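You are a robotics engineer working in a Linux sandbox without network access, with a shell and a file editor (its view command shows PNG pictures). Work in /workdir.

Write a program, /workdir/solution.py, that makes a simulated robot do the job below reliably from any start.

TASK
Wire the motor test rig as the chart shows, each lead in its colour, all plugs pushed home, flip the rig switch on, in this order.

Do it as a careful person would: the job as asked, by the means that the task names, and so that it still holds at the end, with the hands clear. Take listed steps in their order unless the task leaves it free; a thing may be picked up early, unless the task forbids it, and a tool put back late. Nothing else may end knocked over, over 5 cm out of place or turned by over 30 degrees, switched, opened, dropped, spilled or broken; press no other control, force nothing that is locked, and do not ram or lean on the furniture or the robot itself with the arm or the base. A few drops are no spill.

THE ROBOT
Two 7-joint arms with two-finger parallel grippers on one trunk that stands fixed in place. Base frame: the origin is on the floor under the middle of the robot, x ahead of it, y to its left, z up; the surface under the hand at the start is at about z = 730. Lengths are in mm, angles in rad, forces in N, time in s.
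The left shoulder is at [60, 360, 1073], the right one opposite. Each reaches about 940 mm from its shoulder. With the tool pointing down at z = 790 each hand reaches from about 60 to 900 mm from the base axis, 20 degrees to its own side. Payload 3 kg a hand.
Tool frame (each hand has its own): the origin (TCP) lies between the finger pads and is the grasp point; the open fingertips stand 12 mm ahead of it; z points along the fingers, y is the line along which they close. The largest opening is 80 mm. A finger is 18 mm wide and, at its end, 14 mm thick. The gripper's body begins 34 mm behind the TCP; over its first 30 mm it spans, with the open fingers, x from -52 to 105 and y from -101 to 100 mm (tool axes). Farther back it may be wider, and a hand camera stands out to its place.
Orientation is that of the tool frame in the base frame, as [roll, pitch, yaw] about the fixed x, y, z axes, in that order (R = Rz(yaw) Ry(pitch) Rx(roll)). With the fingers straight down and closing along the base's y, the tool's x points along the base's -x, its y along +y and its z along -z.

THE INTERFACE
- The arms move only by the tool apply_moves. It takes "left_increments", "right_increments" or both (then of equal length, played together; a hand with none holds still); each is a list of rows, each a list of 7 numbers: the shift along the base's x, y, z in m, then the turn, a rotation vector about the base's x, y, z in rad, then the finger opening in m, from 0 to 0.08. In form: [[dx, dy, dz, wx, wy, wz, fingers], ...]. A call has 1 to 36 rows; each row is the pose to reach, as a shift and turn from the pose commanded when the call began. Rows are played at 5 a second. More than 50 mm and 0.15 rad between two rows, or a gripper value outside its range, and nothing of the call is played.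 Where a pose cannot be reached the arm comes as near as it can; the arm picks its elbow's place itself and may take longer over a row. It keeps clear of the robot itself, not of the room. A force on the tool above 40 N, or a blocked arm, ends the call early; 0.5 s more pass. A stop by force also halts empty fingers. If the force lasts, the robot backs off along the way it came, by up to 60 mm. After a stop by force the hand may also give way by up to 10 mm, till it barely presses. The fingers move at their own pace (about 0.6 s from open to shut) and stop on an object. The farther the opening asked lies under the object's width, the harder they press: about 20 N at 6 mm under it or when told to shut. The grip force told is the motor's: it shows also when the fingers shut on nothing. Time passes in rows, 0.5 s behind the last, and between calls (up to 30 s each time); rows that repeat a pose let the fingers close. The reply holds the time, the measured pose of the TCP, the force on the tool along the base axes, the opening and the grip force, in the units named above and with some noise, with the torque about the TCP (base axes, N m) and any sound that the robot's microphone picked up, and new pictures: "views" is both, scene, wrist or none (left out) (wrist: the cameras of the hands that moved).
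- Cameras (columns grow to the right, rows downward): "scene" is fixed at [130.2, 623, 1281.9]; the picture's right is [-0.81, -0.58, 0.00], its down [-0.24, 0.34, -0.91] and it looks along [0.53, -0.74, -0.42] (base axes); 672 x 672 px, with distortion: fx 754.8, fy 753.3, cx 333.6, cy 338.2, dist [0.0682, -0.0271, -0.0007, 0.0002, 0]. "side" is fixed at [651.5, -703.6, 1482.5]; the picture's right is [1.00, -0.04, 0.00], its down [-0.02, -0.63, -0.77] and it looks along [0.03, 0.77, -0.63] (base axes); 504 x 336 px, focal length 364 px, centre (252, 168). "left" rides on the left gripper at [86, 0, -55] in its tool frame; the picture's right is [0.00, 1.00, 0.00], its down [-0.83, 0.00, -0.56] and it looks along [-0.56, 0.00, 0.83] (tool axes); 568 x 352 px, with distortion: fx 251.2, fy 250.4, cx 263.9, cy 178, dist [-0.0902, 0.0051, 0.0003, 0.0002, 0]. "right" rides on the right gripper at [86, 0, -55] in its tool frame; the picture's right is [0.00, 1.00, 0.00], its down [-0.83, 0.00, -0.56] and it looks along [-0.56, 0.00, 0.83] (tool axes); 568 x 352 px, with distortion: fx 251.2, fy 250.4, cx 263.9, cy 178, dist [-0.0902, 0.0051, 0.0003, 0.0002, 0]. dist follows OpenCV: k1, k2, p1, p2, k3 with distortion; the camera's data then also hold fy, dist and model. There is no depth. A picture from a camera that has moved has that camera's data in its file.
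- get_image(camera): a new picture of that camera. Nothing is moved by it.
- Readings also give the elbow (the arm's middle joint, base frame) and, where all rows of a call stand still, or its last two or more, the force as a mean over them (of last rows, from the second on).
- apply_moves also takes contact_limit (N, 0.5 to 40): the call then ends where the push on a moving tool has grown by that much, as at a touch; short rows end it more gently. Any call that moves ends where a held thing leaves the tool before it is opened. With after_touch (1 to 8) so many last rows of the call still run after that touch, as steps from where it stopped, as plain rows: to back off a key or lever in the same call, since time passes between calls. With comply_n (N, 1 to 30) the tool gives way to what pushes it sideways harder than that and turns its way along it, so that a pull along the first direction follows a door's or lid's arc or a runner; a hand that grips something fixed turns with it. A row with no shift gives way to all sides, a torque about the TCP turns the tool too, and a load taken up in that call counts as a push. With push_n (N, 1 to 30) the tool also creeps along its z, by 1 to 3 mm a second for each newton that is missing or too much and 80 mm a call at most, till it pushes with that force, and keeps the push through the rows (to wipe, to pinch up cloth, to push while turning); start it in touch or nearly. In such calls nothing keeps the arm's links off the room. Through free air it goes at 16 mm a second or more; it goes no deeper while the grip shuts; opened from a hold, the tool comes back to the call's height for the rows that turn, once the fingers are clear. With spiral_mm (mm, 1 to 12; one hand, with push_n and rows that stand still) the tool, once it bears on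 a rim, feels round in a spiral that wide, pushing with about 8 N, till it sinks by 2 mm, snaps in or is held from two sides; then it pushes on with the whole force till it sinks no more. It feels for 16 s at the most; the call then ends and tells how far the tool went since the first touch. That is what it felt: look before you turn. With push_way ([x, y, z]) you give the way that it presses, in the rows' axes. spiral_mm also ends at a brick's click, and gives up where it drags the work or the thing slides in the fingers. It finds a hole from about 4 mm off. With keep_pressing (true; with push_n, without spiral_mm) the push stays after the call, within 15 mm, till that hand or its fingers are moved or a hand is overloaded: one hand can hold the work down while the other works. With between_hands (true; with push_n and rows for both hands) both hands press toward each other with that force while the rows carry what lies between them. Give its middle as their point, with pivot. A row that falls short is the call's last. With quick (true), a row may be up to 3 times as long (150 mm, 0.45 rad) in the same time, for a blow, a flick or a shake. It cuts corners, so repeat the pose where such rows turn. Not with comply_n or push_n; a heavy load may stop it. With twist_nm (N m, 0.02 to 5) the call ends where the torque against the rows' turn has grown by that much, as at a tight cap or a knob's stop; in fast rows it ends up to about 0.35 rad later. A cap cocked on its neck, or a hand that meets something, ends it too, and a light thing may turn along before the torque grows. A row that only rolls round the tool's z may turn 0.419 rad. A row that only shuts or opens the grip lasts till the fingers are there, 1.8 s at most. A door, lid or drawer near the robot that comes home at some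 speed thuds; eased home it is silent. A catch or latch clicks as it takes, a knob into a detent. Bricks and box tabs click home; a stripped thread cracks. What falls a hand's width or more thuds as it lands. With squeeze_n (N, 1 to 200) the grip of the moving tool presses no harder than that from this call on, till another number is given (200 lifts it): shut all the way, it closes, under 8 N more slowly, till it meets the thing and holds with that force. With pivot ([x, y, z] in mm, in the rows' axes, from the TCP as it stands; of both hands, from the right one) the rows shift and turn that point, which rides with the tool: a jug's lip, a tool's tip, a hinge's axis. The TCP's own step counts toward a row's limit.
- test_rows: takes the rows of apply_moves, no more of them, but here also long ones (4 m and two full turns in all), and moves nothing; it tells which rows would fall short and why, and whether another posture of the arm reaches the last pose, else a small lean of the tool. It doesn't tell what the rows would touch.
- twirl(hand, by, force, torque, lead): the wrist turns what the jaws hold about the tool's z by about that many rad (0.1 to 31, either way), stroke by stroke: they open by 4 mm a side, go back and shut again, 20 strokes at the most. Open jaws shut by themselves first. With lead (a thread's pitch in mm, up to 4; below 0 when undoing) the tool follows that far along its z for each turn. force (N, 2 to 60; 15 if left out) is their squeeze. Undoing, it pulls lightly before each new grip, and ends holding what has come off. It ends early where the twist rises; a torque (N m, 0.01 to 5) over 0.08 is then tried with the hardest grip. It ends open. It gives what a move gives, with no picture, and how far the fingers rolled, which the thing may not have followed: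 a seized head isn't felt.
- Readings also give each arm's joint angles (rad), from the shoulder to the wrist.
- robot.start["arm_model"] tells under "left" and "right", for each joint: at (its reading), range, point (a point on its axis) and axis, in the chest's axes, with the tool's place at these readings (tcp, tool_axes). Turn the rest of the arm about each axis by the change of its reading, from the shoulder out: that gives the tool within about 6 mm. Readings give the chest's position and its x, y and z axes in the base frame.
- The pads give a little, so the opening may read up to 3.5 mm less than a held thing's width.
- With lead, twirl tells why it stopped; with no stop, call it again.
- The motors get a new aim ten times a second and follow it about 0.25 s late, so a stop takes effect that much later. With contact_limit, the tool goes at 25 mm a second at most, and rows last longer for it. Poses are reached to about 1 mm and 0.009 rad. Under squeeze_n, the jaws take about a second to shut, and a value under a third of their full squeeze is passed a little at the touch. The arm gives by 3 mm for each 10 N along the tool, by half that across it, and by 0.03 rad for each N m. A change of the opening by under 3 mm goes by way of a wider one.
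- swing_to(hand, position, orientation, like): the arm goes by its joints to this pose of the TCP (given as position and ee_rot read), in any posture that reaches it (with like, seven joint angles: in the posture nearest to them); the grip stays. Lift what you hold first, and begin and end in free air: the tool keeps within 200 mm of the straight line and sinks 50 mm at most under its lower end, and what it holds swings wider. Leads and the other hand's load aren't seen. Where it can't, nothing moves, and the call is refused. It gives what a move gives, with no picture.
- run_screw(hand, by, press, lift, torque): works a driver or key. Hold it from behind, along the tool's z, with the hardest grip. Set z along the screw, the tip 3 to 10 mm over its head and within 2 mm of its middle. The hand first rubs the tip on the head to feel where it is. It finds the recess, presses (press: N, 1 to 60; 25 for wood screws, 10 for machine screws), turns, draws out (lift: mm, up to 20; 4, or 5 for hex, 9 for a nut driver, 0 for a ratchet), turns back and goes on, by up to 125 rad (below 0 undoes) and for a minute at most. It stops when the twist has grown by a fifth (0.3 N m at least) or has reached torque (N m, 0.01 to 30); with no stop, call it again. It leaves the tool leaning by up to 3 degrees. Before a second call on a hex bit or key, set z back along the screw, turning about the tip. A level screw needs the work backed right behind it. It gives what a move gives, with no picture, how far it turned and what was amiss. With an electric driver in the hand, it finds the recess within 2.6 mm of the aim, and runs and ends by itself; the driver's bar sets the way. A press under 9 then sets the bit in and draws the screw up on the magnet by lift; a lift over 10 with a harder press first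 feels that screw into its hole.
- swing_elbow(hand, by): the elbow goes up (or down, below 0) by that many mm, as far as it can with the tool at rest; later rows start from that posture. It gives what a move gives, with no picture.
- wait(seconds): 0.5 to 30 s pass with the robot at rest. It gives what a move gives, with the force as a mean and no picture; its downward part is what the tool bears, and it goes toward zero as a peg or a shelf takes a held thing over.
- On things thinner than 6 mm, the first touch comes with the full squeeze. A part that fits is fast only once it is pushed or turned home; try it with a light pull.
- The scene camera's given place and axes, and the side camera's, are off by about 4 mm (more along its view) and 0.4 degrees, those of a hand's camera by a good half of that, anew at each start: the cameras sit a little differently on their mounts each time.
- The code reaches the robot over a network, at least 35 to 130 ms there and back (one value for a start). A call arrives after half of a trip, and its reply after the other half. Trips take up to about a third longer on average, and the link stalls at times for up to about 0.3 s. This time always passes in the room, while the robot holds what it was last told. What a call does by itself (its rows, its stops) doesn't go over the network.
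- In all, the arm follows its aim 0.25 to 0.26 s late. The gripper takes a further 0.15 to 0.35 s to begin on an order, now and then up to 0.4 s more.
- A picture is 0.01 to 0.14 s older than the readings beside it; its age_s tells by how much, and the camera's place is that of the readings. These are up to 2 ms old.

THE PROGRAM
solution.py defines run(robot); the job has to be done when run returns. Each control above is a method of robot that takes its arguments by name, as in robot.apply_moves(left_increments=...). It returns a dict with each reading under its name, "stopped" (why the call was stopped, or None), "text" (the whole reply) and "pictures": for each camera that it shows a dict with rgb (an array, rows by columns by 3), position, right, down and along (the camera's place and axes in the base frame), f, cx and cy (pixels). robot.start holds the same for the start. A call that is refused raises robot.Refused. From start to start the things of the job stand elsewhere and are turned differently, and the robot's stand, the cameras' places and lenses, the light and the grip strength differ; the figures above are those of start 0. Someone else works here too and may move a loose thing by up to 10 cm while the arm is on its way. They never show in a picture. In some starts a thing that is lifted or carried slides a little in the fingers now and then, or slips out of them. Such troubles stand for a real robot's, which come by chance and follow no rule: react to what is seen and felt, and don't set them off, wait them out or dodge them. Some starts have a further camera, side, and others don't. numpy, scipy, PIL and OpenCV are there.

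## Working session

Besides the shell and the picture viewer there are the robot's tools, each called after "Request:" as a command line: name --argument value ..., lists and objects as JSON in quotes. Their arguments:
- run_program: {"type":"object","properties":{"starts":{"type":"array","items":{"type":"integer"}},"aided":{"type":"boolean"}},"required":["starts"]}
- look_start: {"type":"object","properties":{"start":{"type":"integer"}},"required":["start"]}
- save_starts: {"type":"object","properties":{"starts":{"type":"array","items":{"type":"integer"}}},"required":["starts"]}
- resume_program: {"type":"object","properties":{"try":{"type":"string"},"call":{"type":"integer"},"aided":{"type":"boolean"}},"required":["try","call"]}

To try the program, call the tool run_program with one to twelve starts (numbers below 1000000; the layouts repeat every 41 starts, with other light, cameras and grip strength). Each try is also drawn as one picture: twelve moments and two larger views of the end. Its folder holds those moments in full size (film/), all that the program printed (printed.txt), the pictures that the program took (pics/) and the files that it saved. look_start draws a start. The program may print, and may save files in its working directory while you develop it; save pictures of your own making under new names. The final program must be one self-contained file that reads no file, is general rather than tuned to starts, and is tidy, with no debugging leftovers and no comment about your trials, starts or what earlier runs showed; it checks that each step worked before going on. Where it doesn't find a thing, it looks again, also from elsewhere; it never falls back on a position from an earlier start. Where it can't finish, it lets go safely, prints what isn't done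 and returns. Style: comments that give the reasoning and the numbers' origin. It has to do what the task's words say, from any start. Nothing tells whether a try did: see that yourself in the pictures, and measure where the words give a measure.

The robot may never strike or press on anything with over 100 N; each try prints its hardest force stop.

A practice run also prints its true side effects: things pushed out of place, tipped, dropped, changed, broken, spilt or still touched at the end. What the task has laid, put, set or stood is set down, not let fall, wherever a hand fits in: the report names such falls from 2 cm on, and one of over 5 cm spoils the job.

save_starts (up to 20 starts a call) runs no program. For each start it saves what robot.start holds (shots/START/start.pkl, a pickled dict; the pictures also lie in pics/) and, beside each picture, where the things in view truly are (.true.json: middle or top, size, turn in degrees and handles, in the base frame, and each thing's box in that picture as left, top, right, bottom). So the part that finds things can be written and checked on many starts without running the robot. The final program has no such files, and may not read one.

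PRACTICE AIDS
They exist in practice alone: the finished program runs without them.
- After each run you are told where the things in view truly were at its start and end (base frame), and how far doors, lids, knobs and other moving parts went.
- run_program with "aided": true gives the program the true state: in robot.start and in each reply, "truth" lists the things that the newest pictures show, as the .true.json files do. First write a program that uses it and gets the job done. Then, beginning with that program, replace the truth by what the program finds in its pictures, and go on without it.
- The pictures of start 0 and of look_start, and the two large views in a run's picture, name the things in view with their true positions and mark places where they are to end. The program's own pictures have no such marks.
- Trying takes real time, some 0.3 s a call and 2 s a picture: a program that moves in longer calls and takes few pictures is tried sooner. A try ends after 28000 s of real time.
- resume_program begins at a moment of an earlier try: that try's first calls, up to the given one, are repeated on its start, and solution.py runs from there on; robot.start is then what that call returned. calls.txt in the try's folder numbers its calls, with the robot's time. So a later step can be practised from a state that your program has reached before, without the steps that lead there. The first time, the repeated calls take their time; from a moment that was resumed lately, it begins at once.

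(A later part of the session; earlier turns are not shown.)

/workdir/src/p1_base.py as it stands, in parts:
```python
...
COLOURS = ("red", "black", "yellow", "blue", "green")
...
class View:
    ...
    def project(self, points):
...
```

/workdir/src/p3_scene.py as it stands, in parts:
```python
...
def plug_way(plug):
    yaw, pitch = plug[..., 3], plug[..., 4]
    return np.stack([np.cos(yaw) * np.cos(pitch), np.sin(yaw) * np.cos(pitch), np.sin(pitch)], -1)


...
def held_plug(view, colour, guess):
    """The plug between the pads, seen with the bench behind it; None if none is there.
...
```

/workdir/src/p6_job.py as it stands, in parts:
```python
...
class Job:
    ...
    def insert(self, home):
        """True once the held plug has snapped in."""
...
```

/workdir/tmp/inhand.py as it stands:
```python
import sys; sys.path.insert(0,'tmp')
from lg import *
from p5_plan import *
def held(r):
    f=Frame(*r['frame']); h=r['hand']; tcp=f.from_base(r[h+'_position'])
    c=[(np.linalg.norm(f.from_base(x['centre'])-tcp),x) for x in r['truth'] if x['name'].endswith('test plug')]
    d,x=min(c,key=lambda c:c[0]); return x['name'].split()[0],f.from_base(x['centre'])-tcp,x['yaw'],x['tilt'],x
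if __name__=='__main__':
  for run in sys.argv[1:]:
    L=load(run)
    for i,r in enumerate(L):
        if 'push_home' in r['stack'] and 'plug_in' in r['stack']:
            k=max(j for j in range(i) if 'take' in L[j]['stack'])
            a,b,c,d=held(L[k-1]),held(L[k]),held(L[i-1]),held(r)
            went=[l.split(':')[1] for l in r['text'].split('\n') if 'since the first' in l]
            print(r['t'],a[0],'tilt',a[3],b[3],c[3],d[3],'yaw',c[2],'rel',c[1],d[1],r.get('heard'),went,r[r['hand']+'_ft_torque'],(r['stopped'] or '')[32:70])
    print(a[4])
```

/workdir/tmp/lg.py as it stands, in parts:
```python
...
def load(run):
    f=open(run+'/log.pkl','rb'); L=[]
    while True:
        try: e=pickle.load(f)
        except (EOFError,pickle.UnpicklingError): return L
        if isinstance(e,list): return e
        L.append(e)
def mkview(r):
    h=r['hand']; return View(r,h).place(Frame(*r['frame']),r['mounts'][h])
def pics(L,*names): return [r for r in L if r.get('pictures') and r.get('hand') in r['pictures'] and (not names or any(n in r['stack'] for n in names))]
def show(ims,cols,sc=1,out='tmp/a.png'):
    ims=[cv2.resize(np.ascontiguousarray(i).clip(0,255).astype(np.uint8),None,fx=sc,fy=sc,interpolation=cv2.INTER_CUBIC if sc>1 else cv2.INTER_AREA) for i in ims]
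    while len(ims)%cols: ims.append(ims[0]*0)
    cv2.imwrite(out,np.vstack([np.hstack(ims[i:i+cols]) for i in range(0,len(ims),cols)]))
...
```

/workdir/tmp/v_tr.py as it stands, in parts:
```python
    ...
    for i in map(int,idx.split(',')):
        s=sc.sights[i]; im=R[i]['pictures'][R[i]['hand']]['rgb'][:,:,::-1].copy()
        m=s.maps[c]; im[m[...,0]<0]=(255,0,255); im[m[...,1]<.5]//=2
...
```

View /workdir/tmp/a.png

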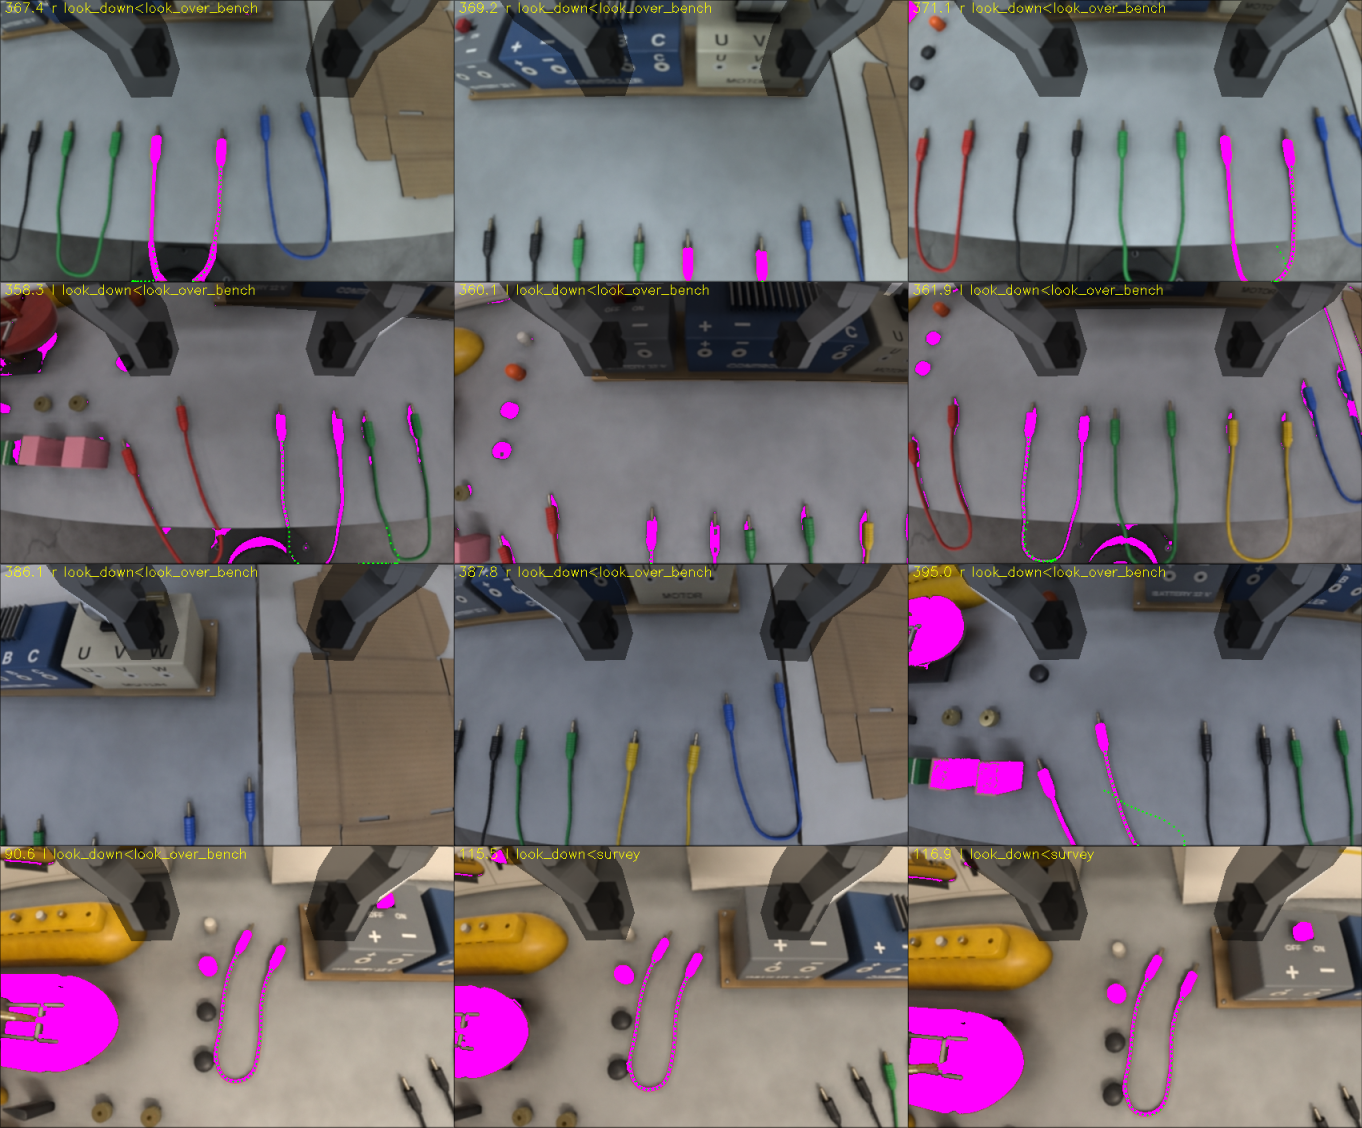

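```bash
cd /workdir && cat > tmp/t_held.py <<'E'
import sys,re; sys.path.insert(0,'tmp')
from inhand import *
ims=[]
for run in sys.argv[1:]:
    L=load(run); G=[eval(l[l.index('['):l.index(']')+1]) for l in open(run+'/dev.txt') if l.startswith('  held')]
    R=[r for r in pics(L,'present') if not r['stopped']]; out=[]
    for r,g in zip(R,G):
        v=mkview(r); c,rel,yaw,tilt,x=held(r)
        p=held_plug(v,c,np.array(g))
        true=tilt-90 if tilt<90 else 90-tilt
        e=(p[:3]+3*plug_way(p)-v.tcp-rel) if p is not None else None
        out.append(f"{c[:3]} true {true} guess {np.degrees(g[4]):.0f} "+('None' if p is None else f"err {np.degrees(p[4])-true:.1f} {e[[0,2]]}"))
        u,w=v.project(v.tcp+rel).round().astype(int)
        im=r['pictures'][r['hand']]['rgb'][w-50:w+40,u-22:u+22,::-1][::-1,::-1]
        im=cv2.resize(im,None,fx=3,fy=3,interpolation=cv2.INTER_CUBIC)
        if p is not None: cv2.putText(im,f"{np.degrees(p[4])-true:.1f}",(5,260),0,.55,(0,255,255),1)
        ims.append(im)
    print(run,' | '.join(out))
show(ims[:40],10,1)
E
python tmp/t_held.py runs/012_start25 runs/012_start3 runs/012_start38 runs/012_start13; sed -n 38,50p runs/012_start25/dev.txt
```

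```text
runs/012_start25 bla true -27 guess -27 err 3.8 [ 0.6 -0.1] | bla true -27 guess -26 err 3.5 [0.8 0.4] | yel true -27 guess -27 err 0.8 [ 0.9 -0.9] | yel true -29 guess -25 err -2.0 [-1.9  1.5] | gre true -27 guess -27 err -0.6 [ 0.8 -0.1] | gre true -26 guess -25 err -1.1 [ 0.7 -0.5] | red true -27 guess -26 err 1.2 [ 0.2 -0. ] | red true -26 guess -27 err 1.2 [-0.8  0.9] | blu true -26 guess -27 err 0.0 [ 0.2 -0.3] | blu true -26 guess -26 err -1.6 [-0.4  0. ]
runs/012_start3 yel true -27 guess -27 err 1.0 [-0.1  0.2] | yel true -27 guess -27 err -2.4 [-2.9  2.5] | blu true -26 guess -27 err 2.2 [-0.1  0.3] | blu true -27 guess -27 err -0.8 [-2.9  2.5] | bla true -26 guess -27 err 1.3 [-0.2 -0.4] | bla true -34 guess -31 err 0.6 [-0.5 -0. ] | red true -25 guess -27 err 1.7 [-0.1  0.3] | red true -23 guess -28 err -2.4 [-1.3  1.5] | gre true -23 guess -27 err 0.7 [-1.3 -0.1] | gre true -27 guess -26 err -0.2 [-2.3  1.2]
runs/012_start38 bla true -26 guess -27 err 0.0 [-1.   0.5] | bla true -26 guess -28 err -0.1 [-2.5  2.1] | yel true -24 guess -27 err 0.4 [-0.2 -0.1] | yel true -27 guess -28 err -1.2 [-1.3  1.1] | gre true -27 guess -27 err 1.7 [-0.9  0.1] | gre true -28 guess -26 err 0.8 [ 0.1 -0.6] | blu true -22 guess -27 err -0.1 [-0.4 -0.1] | blu true -26 guess -28 err -1.0 [-1.   0.4] | red true -28 guess -27 err 0.6 [-0.3  0.5] | red true -23 guess -27 err -1.1 [-1.2  1.3]
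runs/012_start13 bla true -23 guess -27 err 1.8 [1.1 0.3] | bla true -25 guess -27 err 0.0 [-0.4  1.3] | yel true -26 guess -27 err 0.9 [ 0.5 -1.2] | yel true -27 guess -28 err 0.2 [ 0.8 -0.1] | gre true -26 guess -27 err 0.9 [ 0.4 -0.8] | gre true -25 guess -27 err -0.3 [ 0.7 -1. ] | blu true -26 guess -26 err 1.7 [ 0.5 -0.3] | blu true -30 guess -27 err 0.1 [0.  0.9]
471.3 wire black 1 left 0.19 0.31 0
  take [ 0.2 -1.4 -0.6 -0.  -0. ] 10.1
  held [-137.077, 152.778, 80.527, 0.003, -0.468] [-0.17 -0.    0.08  0.    0.06]
  jam [-3.63  0.07  1.29 -0.   -0.01]
  in [ 0.1 -0.  -0.4 -0.   0.1] 0.11
  note black (array([0.21, 0.15, 1.12]), [[-176.0, 66.2, 5.7, -1.5]])
512.9 wire black 3 left 0.58 0.0 -0.45
  take [-0.4 -0.9 -0.2  0.   0. ] 10.1
  held [-135.581, 52.941, 81.11, -0.008, -0.461] [-0.5   0.    0.06  0.    0.05]
  jam [-3.59 -0.15  1.35 -0.   -0.  ]
  in [-0.3 -0.1 -0.5 -0.   0.1] 0.11
  note yellow (array([0.11, 0.12, 0.78]), [[-192.4, -85.2, 5.5, 0.0], [-196.2, -162.3, 5.5, -0.0]])
569.2 wire yellow 4 right 0.4 0.0 0
```

View /workdir/tmp/a.png

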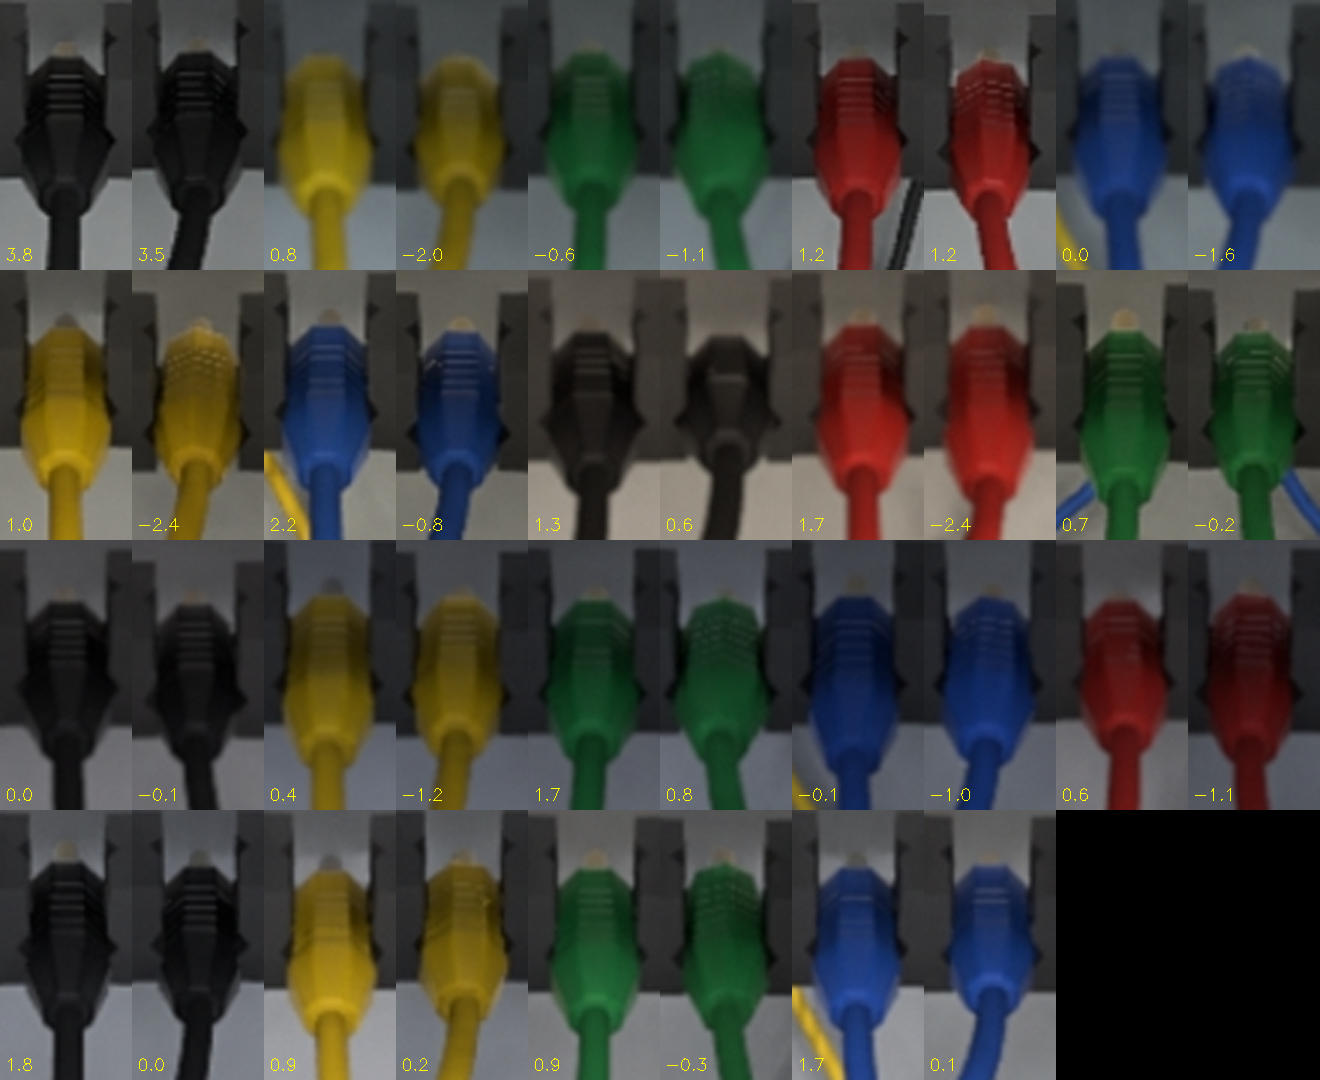

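```bash
cd /workdir && ls shots | wc -l && python - <<'E'
import sys,json,glob; sys.path.insert(0,'src')
from p5_plan import *
rows=[]
for s in range(41):
    T={}
    for f in glob.glob(f'shots/{s}/pics/*.true.json')+glob.glob(f'shots/{s}/*.true.json'):
        d=json.load(open(f)); d=d if isinstance(d,list) else d.get('things',d)
        for x in d: T.setdefault(x['name'],[]).append(x)
    if 'rig switch' not in T: print(s,'?',end=' '); continue
    c=T['rig switch'][0].get('centre') or T['rig switch'][0].get('middle'); o=np.array(c[:2])-[50,176]
    L=[(k,np.array(T[k+' test lead'][0].get('centre'))[:2]-o) for k in COLOURS if k+' test lead' in T]
    rows.append((o.round().tolist(),s,' '.join(f"{k[:3]}({p[0]:.0f},{p[1]:.0f})" for k,p in sorted(L,key=lambda l:-l[1][1]))))
for r in sorted(rows): print(*r)
E
```

```text
40
40 ? [570.0, 31.0] 2 red(-170,162) gre(-142,115) bla(-228,85) yel(-215,-85) blu(-175,-201)
[570.0, 31.0] 27 red(-194,244) bla(-170,90) gre(-150,36) yel(-147,-61) blu(-200,-209)
[620.0, -69.0] 5 red(-137,188) bla(-203,47) gre(-227,-22) yel(-233,-78) blu(-127,-161)
[620.0, -19.0] 29 red(-188,181) bla(-226,93) gre(-201,-40) yel(-215,-72) blu(-258,-172)
[620.0, 31.0] 32 red(-129,270) bla(-201,76) gre(-198,11) yel(-129,-79) blu(-191,-150)
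[620.0, 81.0] 17 red(-162,268) bla(-130,130) gre(-185,-41) yel(-131,-99) blu(-144,-197)
[620.0, 81.0] 22 red(-79,294) bla(-206,143) gre(-161,-6) yel(-216,-83) blu(-147,-97)
[670.0, -119.0] 38 red(-195,160) bla(-171,129) gre(-171,-44) yel(-156,-119) blu(-247,-183)
[670.0, -69.0] 16 red(-162,195) bla(-143,81) yel(-292,-35) gre(-201,-53) blu(-238,-210)
[670.0, -19.0] 10 red(-129,188) bla(-128,98) gre(-202,15) yel(-155,-112) blu(-227,-218)
[670.0, -19.0] 13 bla(-132,230) red(-116,207) gre(-221,59) yel(-130,-50) blu(-252,-102)
[670.0, -19.0] 15 red(-173,208) bla(-209,94) gre(-134,37) yel(-183,-29) blu(-225,-213)
[670.0, -19.0] 21 red(-123,180) bla(-193,62) gre(-170,4) yel(-224,-132) blu(-253,-221)
[670.0, -19.0] 24 red(-130,323) bla(-130,184) gre(-239,49) yel(-121,31) blu(-168,-117)
[670.0, 81.0] 6 red(-155,235) bla(-186,127) gre(-137,-25) yel(-238,-137) blu(-180,-198)
[670.0, 81.0] 7 red(-111,274) bla(-193,94) gre(-222,-25) yel(-226,-135) blu(-235,-239)
[670.0, 81.0] 30 red(-70,291) bla(-127,167) gre(-203,18) yel(-152,-70) blu(-205,-231)
[720.0, -119.0] 14 red(-183,196) bla(-214,67) gre(-195,35) yel(-133,-31) blu(-244,-152)
[720.0, -119.0] 34 red(-129,228) bla(-171,107) gre(-132,-24) yel(-238,-26) blu(-175,-157)
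[720.0, -119.0] 36 red(-187,186) bla(-144,117) gre(-145,3) yel(-160,-57) blu(-238,-174)
[720.0, -69.0] 18 red(-151,316) bla(-194,75) gre(-243,24) yel(-136,-59) blu(-156,-126)
[720.0, -69.0] 19 red(-173,212) bla(-129,137) gre(-177,39) yel(-232,-82) blu(-118,-239)
[720.0, -69.0] 25 red(-131,196) bla(-188,62) gre(-174,-4) yel(-136,-115) blu(-151,-188)
[720.0, -69.0] 31 red(-216,251) gre(-129,32) bla(-151,9) yel(-191,-123) blu(-197,-173)
[720.0, -19.0] 3 red(-54,310) bla(-220,56) gre(-201,-3) yel(-228,-75) blu(-252,-186)
[720.0, -19.0] 8 bla(-131,205) red(-192,130) gre(-134,-38) yel(-245,-110) blu(-134,-220)
[720.0, -19.0] 26 red(-126,250) bla(-206,93) gre(-211,-24) yel(-207,-138) blu(-197,-235)
[720.0, -19.0] 28 red(-126,202) bla(-152,129) gre(-241,62) yel(-205,-24) blu(-135,-187)
[720.0, -19.0] 37 red(-197,244) bla(-163,87) gre(-212,23) yel(-170,-87) blu(-132,-258)
[720.0, -19.0] 39 red(-196,226) bla(-161,189) gre(-149,41) yel(-172,-103) blu(-224,-175)
[720.0, 31.0] 20 bla(-140,223) red(-198,214) gre(-157,130) yel(-129,17) blu(-130,-166)
[720.0, 81.0] 11 red(-130,213) bla(-221,89) gre(-133,27) yel(-242,-62) blu(-134,-113)
[720.0, 81.0] 33 red(-148,174) bla(-193,108) gre(-182,34) yel(-248,-86) blu(-131,-101)
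[770.0, -69.0] 1 red(-149,190) bla(-137,149) gre(-140,49) yel(-201,-138) blu(-149,-222)
[770.0, -69.0] 12 red(-75,312) bla(-148,189) gre(-130,-7) yel(-265,-93) blu(-125,-159)
[770.0, -69.0] 35 red(-168,162) bla(-144,109) gre(-131,-16) yel(-194,-81) blu(-196,-205)
[770.0, -19.0] 0 red(-198,146) bla(-188,113) gre(-229,-17) yel(-163,-63) blu(-233,-209)
[770.0, -19.0] 4 red(-144,262) bla(-169,78) gre(-152,49) yel(-136,-104) blu(-196,-159)
[770.0, -19.0] 9 red(-145,176) bla(-183,65) gre(-223,-28) yel(-240,-141) blu(-129,-170)
[770.0, -19.0] 23 red(-72,275) bla(-125,133) gre(-167,-18) yel(-148,-90) blu(-261,-157)
```

```bash
cd /workdir && ls src tmp runs && wc -l src/* && cat src/p1_base.py src/p2*.py
```

```text
runs:
003_start10
004_start10
005_start1
005_start10
005_start2
006_start1
006_start2
006_start20
007_start13
007_start20
007_start3
007_start31
007_start33
007_start38
008_start2
008_start38
009_start2
010_start25
011_start2
011_start25
012_start13
012_start25
012_start3
012_start38

src:
dev_tail.py
p1_base.py
p2_see.py
p3_scene.py
p4_arms.py
p5_plan.py
p6_job.py

tmp:
a.png
b.png
calls.py
cam.py
groups.py
inhand.py
lay.png
layouts.py
lg.py
m0.png
m1.png
mont.py
t_dots.py
t_held.py
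t_hue.py
t_mask.py
t_plan.py
t_rig.py
t_scene.py
t_seen.py
tagged.py
tr.py
v_tr.py
x_lay.py
   29 src/dev_tail.py
  279 src/p1_base.py
   65 src/p2_see.py
  305 src/p3_scene.py
  190 src/p4_arms.py
  131 src/p5_plan.py
  547 src/p6_job.py
 1546 total
from itertools import combinations, product

import cv2
import numpy as np
from scipy import ndimage
from scipy.optimize import least_squares
from scipy.spatial import cKDTree
from scipy.spatial.transform import Rotation

# --------------------------------------------------------------------------------------
# Sizes, in mm.  The rig frame has its origin on the bench under the middle of the socket
# row; X points into the sockets, Y to the left, Z up.  The sizes of the rig, the leads and
# the hand are measured in rectified hand-camera pictures, unless they are marked as given.
# --------------------------------------------------------------------------------------
BENCH_Z = 730.0                 # given, and only a first guess: the sockets refine it
SOCKET_NAMES = ("battery +", "battery -", "controller +", "controller -",
                "A", "B", "C", "U", "V", "W")
SOCKET_Y = np.array([189.0, 153, 90, 54, 14, -22, -58, -117, -153, -189])
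SOCKET_Z = 53.0
SOCKETS = np.c_[np.zeros(10), SOCKET_Y, np.full(10, SOCKET_Z)]
# What a hand must not touch: X from, X to, Y from, Y to, top.
RIG_BLOCKS = ((-10, 85, -230, 232, 8),        # base board
              (0, 72, -214, 216, 76),         # the three housings
              (27, 70, -35, 65, 90),          # heat sink
              (30, 68, -200, -125, 107),      # motor, a lying cylinder
              (35, 63, -200, -125, 113),
              (42, 58, 158, 184, 90),         # switch knob, in either position
              (85, 400, -400, 400, 60),       # the chart, which leans back
              (130, 400, -400, 400, 330))
CHART_X = 250.0                               # about where its row of dots is
KNOB = np.array([50.0, 176.0, 83.0])          # middle of the switch knob when off
KNOB_TRAVEL = 10.0                            # towards -Y, where the housing says ON

PLUG_RADIUS = 5.5
PLUG_BARREL = 21.0              # from the shoulder (the face that meets the socket) backwards
PLUG_LENGTH = 30.0              # barrel and taper
PIN_LENGTH = 15.0
CABLE_RADIUS = 2.0
CABLE_LENGTH = 305.0
LEAD_SPAN = 152.0               # from the bend of a lead lying in a U to its barrels' middles
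COLOURS = ("red", "black", "yellow", "blue", "green")
# Hue (degrees) and saturation of the leads, with the bench taken as white.
PAINTS = {"red": (2.0, 0.73), "yellow": (47.0, 0.80), "green": (134.0, 0.60), "blue": (222.0, 0.68)}

FINGER_TIP = 12.0               # given: fingertips ahead of the TCP
FINGER_HALF_WIDTH = 9.0         # given
FINGER_THICKNESS = 14.0         # given
CAMERA_IN_TOOL = np.array([86.0, 0.0, -55.0])                           # given
TOOL_DOWN = np.diag([-1.0, 1.0, -1.0])                                  # given
SIDE = {"left": 1.0, "right": -1.0}


class Trouble(Exception):
    """Something that ends the job; the text says what."""


def unit(v):
    return v / np.maximum(np.linalg.norm(v, axis=-1, keepdims=True), 1e-9)


def wrap(angle):
    return (angle + np.pi) % (2 * np.pi) - np.pi


def heading(yaw, pitch=0.0):
    return np.array([np.cos(yaw) * np.cos(pitch), np.sin(yaw) * np.cos(pitch), np.sin(pitch)])


def about_z(yaw):
    return Rotation.from_euler("z", yaw).as_matrix()


def tool_axes(yaw, tilt):
    """Fingers down, leaning their tips forward by tilt; the camera trails behind the heading."""
    return about_z(yaw) @ Rotation.from_euler("y", -tilt).as_matrix() @ TOOL_DOWN


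def ramp(x, low, high):
    return np.clip((x - low) / (high - low), 0.0, 1.0)


def grid(*axes):
    return np.stack(np.meshgrid(*axes, indexing="ij"), -1)


class Frame:
    """An upright frame (origin, yaw) in the base frame."""

    def __init__(self, origin=(0.0, 0.0, 0.0), yaw=0.0):
        self.origin, self.yaw, self.axes = np.array(origin, float), float(yaw), about_z(yaw)

    def to_base(self, points):
        return np.asarray(points, float) @ self.axes.T + self.origin

    def from_base(self, points):
        return (np.asarray(points, float) - self.origin) @ self.axes


# --------------------------------------------------------------------------------------
# Pictures
# --------------------------------------------------------------------------------------
class View:
    """A hand-camera picture, with its camera placed in a chosen frame."""

    def __init__(self, reply, hand):
        picture = reply["pictures"][hand]
        self.hand = hand
        self.rgb = np.asarray(picture["rgb"], np.float32)
        self.grey = self.rgb.mean(axis=2)
        self.lens = np.array([[picture["f"], 0, picture["cx"]],
                              [0, picture.get("fy", picture["f"]), picture["cy"]], [0, 0, 1.0]])
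        self.dist = np.array(picture.get("dist", np.zeros(5)), float)
        u, _, vt = np.linalg.svd(np.array([picture[k] for k in ("right", "down", "along")], float))
        self.told = np.array(picture["position"], float), u @ vt
        self.tool = (np.array(reply[hand + "_position"], float),
                     Rotation.from_euler("xyz", reply[hand + "_ee_rot"]).as_matrix())
        self.opening = reply[hand + "_grip_width"]
        self.place(Frame(), np.zeros(6))
        self.clear = self.off_fingers(margin=3.5)
        self.maps = None

    def place(self, frame, mount):
        """mount is the camera's error on the hand: shift and turn in the camera's own axes."""
        position, axes = self.told
        self.position = frame.from_base(position + mount[:3] @ axes)
        self.axes = Rotation.from_rotvec(mount[3:]).as_matrix() @ axes @ frame.axes
        self.tcp, self.tcp_axes = frame.from_base(self.tool[0]), frame.axes.T @ self.tool[1]
        return self

    def project(self, points):
        q = (np.asarray(points, float) - self.position) @ self.axes.T
        depth = np.maximum(q[..., 2], 1e-3)
        # Far outside the picture the lens formula folds back, so it is cut off there.
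        x, y = np.clip(q[..., 0] / depth, -1.7, 1.7), np.clip(q[..., 1] / depth, -1.2, 1.2)
        k1, k2, p1, p2, k3 = self.dist
        r2 = x * x + y * y
        radial = 1 + r2 * (k1 + r2 * (k2 + r2 * k3))
        u = x * radial + 2 * p1 * x * y + p2 * (r2 + 2 * x * x)
        v = y * radial + p1 * (r2 + 2 * y * y) + 2 * p2 * x * y
        return np.stack([u * self.lens[0, 0] + self.lens[0, 2],
                         v * self.lens[1, 1] + self.lens[1, 2]], -1)

    def on_plane(self, pixels, axis, value):
        """Where the rays through the pixels meet the plane on which coordinate axis is value."""
        pixels = np.asarray(pixels, float).reshape(-1, 1, 2)
        flat = cv2.undistortPointsIter(pixels, self.lens, self.dist, None, None, (3, 20, 1e-5))
        rays = np.c_[flat.reshape(-1, 2), np.ones(len(pixels))] @ self.axes
        return self.position + rays * ((value - self.position[axis]) / rays[:, axis])[:, None]

    def sample(self, points, *images):
        """The images' values where the points appear; 0 outside the picture."""
        pixels = self.project(points).astype(np.float32)
        shape, count = pixels.shape[:-1], pixels.size // 2
        rows = np.resize(pixels, (-(-count // 1024), 1024, 2))      # remap limits its width
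        values = [cv2.remap(image, rows, None, cv2.INTER_LINEAR) for image in images]
        return [v.reshape((-1,) + v.shape[2:])[:count].reshape(shape + v.shape[2:])
                for v in values]

    def off_fingers(self, margin):
        """1 where the picture shows the room, 0 where it may show the hand's own fingers."""
        mask = np.ones(self.grey.shape, np.float32)
        inner = self.opening / 2 - margin
        tip = [(y, z) for y in (inner, inner + FINGER_THICKNESS + 2 * margin)
               for z in (FINGER_TIP + margin, -10)]
        shank = tip[1::2] + [(inner + 9, -25), (inner + 26 + 2 * margin, -25),
                             (inner + 9, -50), (inner + 26 + 2 * margin, -50)]
        for sign in (-1, 1):
            for outline in (tip, shank):
                corners = np.array([(x, sign * y, z) for y, z in outline for x in (-11, 11)])
                pixels = self.project(self.tcp + corners @ self.tcp_axes.T)
                cv2.fillConvexPoly(mask, cv2.convexHull(pixels.round().astype(np.int32)), 0.0)
        mask[[0, -1]] = mask[:, [0, -1]] = 0
        return mask


# --------------------------------------------------------------------------------------
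# The rig: found by its row of ten sockets, each a dark hole in a light ring
# --------------------------------------------------------------------------------------
def find_rig(views):
    """A first estimate of the rig frame from distant views, or None."""
    step = 2.0
    xs, ys = np.arange(400, 950, step), np.arange(-600, 600, step)
    spots = grid(xs, ys, [BENCH_Z + SOCKET_Z])[:, :, 0]
    turn = np.arange(8) * np.pi / 4
    circle = np.c_[np.zeros(8), np.cos(turn), np.sin(turn)]
    likeness = np.zeros(spots.shape[:2], np.float32)
    for view in views:
        light = np.log(view.grey + 10)
        hole, clear = view.sample(spots, light, view.clear)
        ring = np.array([view.sample(spots + 5.3 * c, light)[0] for c in circle])
        wall = np.array([view.sample(spots + 11 * c, light)[0] for c in circle[[0, 4, 5, 6, 7]]])
        # A ring is lighter than its hole all the way round, and no darker than the housing.
        contrast = np.sort(ring, axis=0)[1] - hole + np.minimum(ring.mean(0) - wall.mean(0), 0)
        likeness = np.maximum(likeness, np.clip(contrast, 0, 0.25) / 0.25 * (clear > 0.99))
    likeness = ndimage.maximum_filter(likeness, (5, 3))
    best = (0.0, None)
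    for yaw in np.arange(-0.5, 0.501, 0.01):
        def row_sum(offsets):
            shifts = np.round(np.outer(offsets, [-np.sin(yaw), np.cos(yaw)]) / step).astype(int)
            return sum(np.roll(likeness, -s, (0, 1)) for s in shifts)
        # Print and fins answer everywhere; sockets answer only at their own spacing.
        score = row_sum(SOCKET_Y) - row_sum((SOCKET_Y[1:] + SOCKET_Y[:-1]) / 2)
        score = ndimage.gaussian_filter(score, 1.0)
        i, j = np.unravel_index(score.argmax(), score.shape)
        if score[i, j] > best[0]:
            best = (score[i, j], Frame((xs[i], ys[j], BENCH_Z), yaw))
    return best[1] if best[0] > 4.0 else None


def find_sockets(view, reach):
    """{socket number: pixel} for the empty sockets seen within reach mm of where they belong."""
    step, radius = 0.25, 9.0              # the ring ends at 7.5 mm and its label begins at 9.5
    half = int(radius / step)
    rings = np.hypot(*np.mgrid[-half:half + 1, -half:half + 1]) * step
    bands = [((rings >= r) & (rings < r + 1)).astype(np.float32) for r in np.arange(radius)]
    disc = sum(bands)
    span = np.arange(-(reach + radius), reach + radius + step / 2, step)
    found = {}
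    for number, socket in enumerate(SOCKETS):
        patch, clear = view.sample(socket + grid([0.0], span, span)[0], view.grey, view.clear)

        def mean(image, kernel):
            return cv2.matchTemplate(image, kernel / kernel.sum(), cv2.TM_CCORR)
        # The middle is where most of the patch's variance is explained by the radius alone.
        patch = patch - patch.mean()
        means, level = [mean(patch, band) for band in bands], mean(patch, disc)
        explained = sum(band.sum() * (m - level) ** 2 for band, m in zip(bands, means)) / disc.sum()
        score = explained / (mean(patch * patch, disc) - level ** 2 + 4)
        score *= (means[5] - means[0] > 6) & (mean(clear, disc) > 0.999)
        i, j = np.unravel_index(score.argmax(), score.shape)
        around = score[max(i - 1, 0):i + 2, max(j - 1, 0):j + 2]
        if score[i, j] < 0.7 or around.shape != (3, 3) or around.min() <= 0:
            continue
        peak = [k + (a - c) / (2 * (a - 2 * b + c) - 1e-9)
                for k, (a, b, c) in ((i, around[:, 1]), (j, around[1]))]
        found[number] = view.project(socket + np.r_[0, np.array(peak) * step - reach])
    return found


def fit_rig(views, frame, mounts, bench_z, bench_spread):
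    """Fit the rig frame and both cameras' mounting errors to the sockets in all views.

    Views from different hand orientations tell the two apart.  The mounts are held towards
    zero by their given spread, a good half of 4 mm and 0.4 degrees.  Only the height can't
    be told from a camera's error, so it is held towards bench_z.
    Returns the frame, the mounts and how many sightings agree with them for each hand.
    """
    spread = np.tile([2.5, 2.5, 3.5, 0.005, 0.005, 0.005], 2)
    pixel_noise = 0.3

    def unpack(p):
        errors = p[4:] * spread
        return Frame(p[:3], p[3] / 200), {"left": errors[:6], "right": errors[6:]}

    def misses(p):
        rig, errors = unpack(p)
        return [view.place(rig, errors[view.hand]).project(SOCKETS[k]) - pixel
                for view, k, pixel in sightings]

    def costs(p):
        # The arcsinh keeps a false sighting from pulling at the rest.
        seen = np.arcsinh(np.vstack(misses(p)).ravel() / pixel_noise)
        return np.r_[seen, p[4:], (p[2] - bench_z) / bench_spread]

    p = np.r_[frame.origin, frame.yaw * 200, np.r_[mounts["left"], mounts["right"]] / spread]
    for reach in (12.0, 3.0):
        frame, mounts = unpack(p)
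        sightings = []
        for view in views:
            found = find_sockets(view.place(frame, mounts[view.hand]), reach)
            if found:
                sightings.append((view, list(found), np.array(list(found.values()))))
        if not sightings:
            return frame, mounts, dict.fromkeys(SIDE, 0)
        p = least_squares(costs, p).x
    agree = dict.fromkeys(SIDE, 0)
    for (view, _, _), miss in zip(sightings, misses(p)):
        agree[view.hand] += int((np.linalg.norm(miss, axis=1) < 1.0).sum())
    return (*unpack(p), agree)
from p1_base import *
#---
# --------------------------------------------------------------------------------------
# Colours and the chart
# --------------------------------------------------------------------------------------
def colour_masks(rgb, white, size):
    """For each lead colour, the share of each pixel that shows it.

    Dividing by white removes exposure and colour cast.  The hand's shadow halves the light,
    so darkness is judged against the picture with all that is under size pixels painted over.
    """
    image = (rgb / np.maximum(white, 1)).astype(np.float32)
    hue, saturation, value = cv2.split(cv2.cvtColor(image, cv2.COLOR_RGB2HSV))
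    disc = cv2.getStructuringElement(cv2.MORPH_ELLIPSE, (int(size) | 1,) * 2)
    around = cv2.morphologyEx(cv2.GaussianBlur(value, (0, 0), 0.7), cv2.MORPH_CLOSE, disc)
    shade = value / around.clip(0.1, 1.15)
    masks = {"black": ramp(shade, 0.72, 0.35) * ramp(saturation * shade, 0.22, 0.12)}
    for colour, (own_hue, own_saturation) in PAINTS.items():
        # Wood and cardboard (hue 30 to 36) lie close to yellow, hence its narrow band.
        band = (11.0, 7.0) if colour == "yellow" else (24.0, 14.0)
        masks[colour] = (ramp(np.abs((hue - own_hue + 180) % 360 - 180), *band)
                         * ramp(saturation / own_saturation, 0.25, 0.85) * ramp(shade, 0.15, 0.3))
    return masks


def depth_inside(mask):
    """For each pixel of a mask, its distance from the edge."""
    return cv2.distanceTransform(mask.astype(np.uint8), cv2.DIST_L2, 5).clip(0, 99)


def read_chart(views):
    """{colour: its two socket numbers} from the chart's row of ten dots, or None.

    The dots stand in the order of the sockets, each in the colour of its lead.  The views
    are from one spot, so they fit together on any plane; a pixel of the mosaic is 1 mm.
    """
    plane = grid([CHART_X], np.arange(330, -330, -1.0), np.arange(70, 280, 1.0))[0]
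    samples = [view.sample(plane, view.rgb, view.clear) for view in views]
    weight = sum(clear for _, clear in samples)
    rgb = sum(rgb * clear[..., None] for rgb, clear in samples) / np.maximum(weight, 1e-3)[..., None]
    seen = weight > 0.5
    if seen[230:430].mean() < 0.3:
        return None
    paper = np.median(rgb[230:430][seen[230:430]], axis=0)
    dots = []
    for colour, mask in colour_masks(np.where(seen[..., None], rgb, paper), paper, 25).items():
        depth = cv2.GaussianBlur(depth_inside(mask > 0.4), (0, 0), 1.0)
        peaks, count = ndimage.label((depth == ndimage.maximum_filter(depth, 15)) & (depth > 3.5))
        dots += [(depth[spot], spot, colour)
                 for spot in ndimage.maximum_position(depth, peaks, range(1, count + 1))]
    dots.sort(reverse=True)
    best = (0.0, None)
    for (_, first, _), (_, last, _) in combinations(dots, 2):
        span = np.subtract(last, first)
        if abs(span[0]) < 150 or abs(span[1]) > 0.2 * abs(span[0]):
            continue
        across = unit(np.array([-span[1], span[0]], float))
        row = [dot for dot in dots if abs(np.subtract(dot[1], first) @ across) < 4][:10]
        colours = [colour for _, _, colour in sorted(row, key=lambda dot: dot[1])]
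        wiring = {c: tuple(n for n, k in enumerate(colours) if k == c) for c in COLOURS}
        # The dots are all of one size, and thicker than the lines and letters round them.
        if all(len(pair) == 2 for pair in wiring.values()) and row[-1][0] > max(
                best[0], 0.6 * row[0][0]):
            best = (row[-1][0], wiring)
    return best[1]
```

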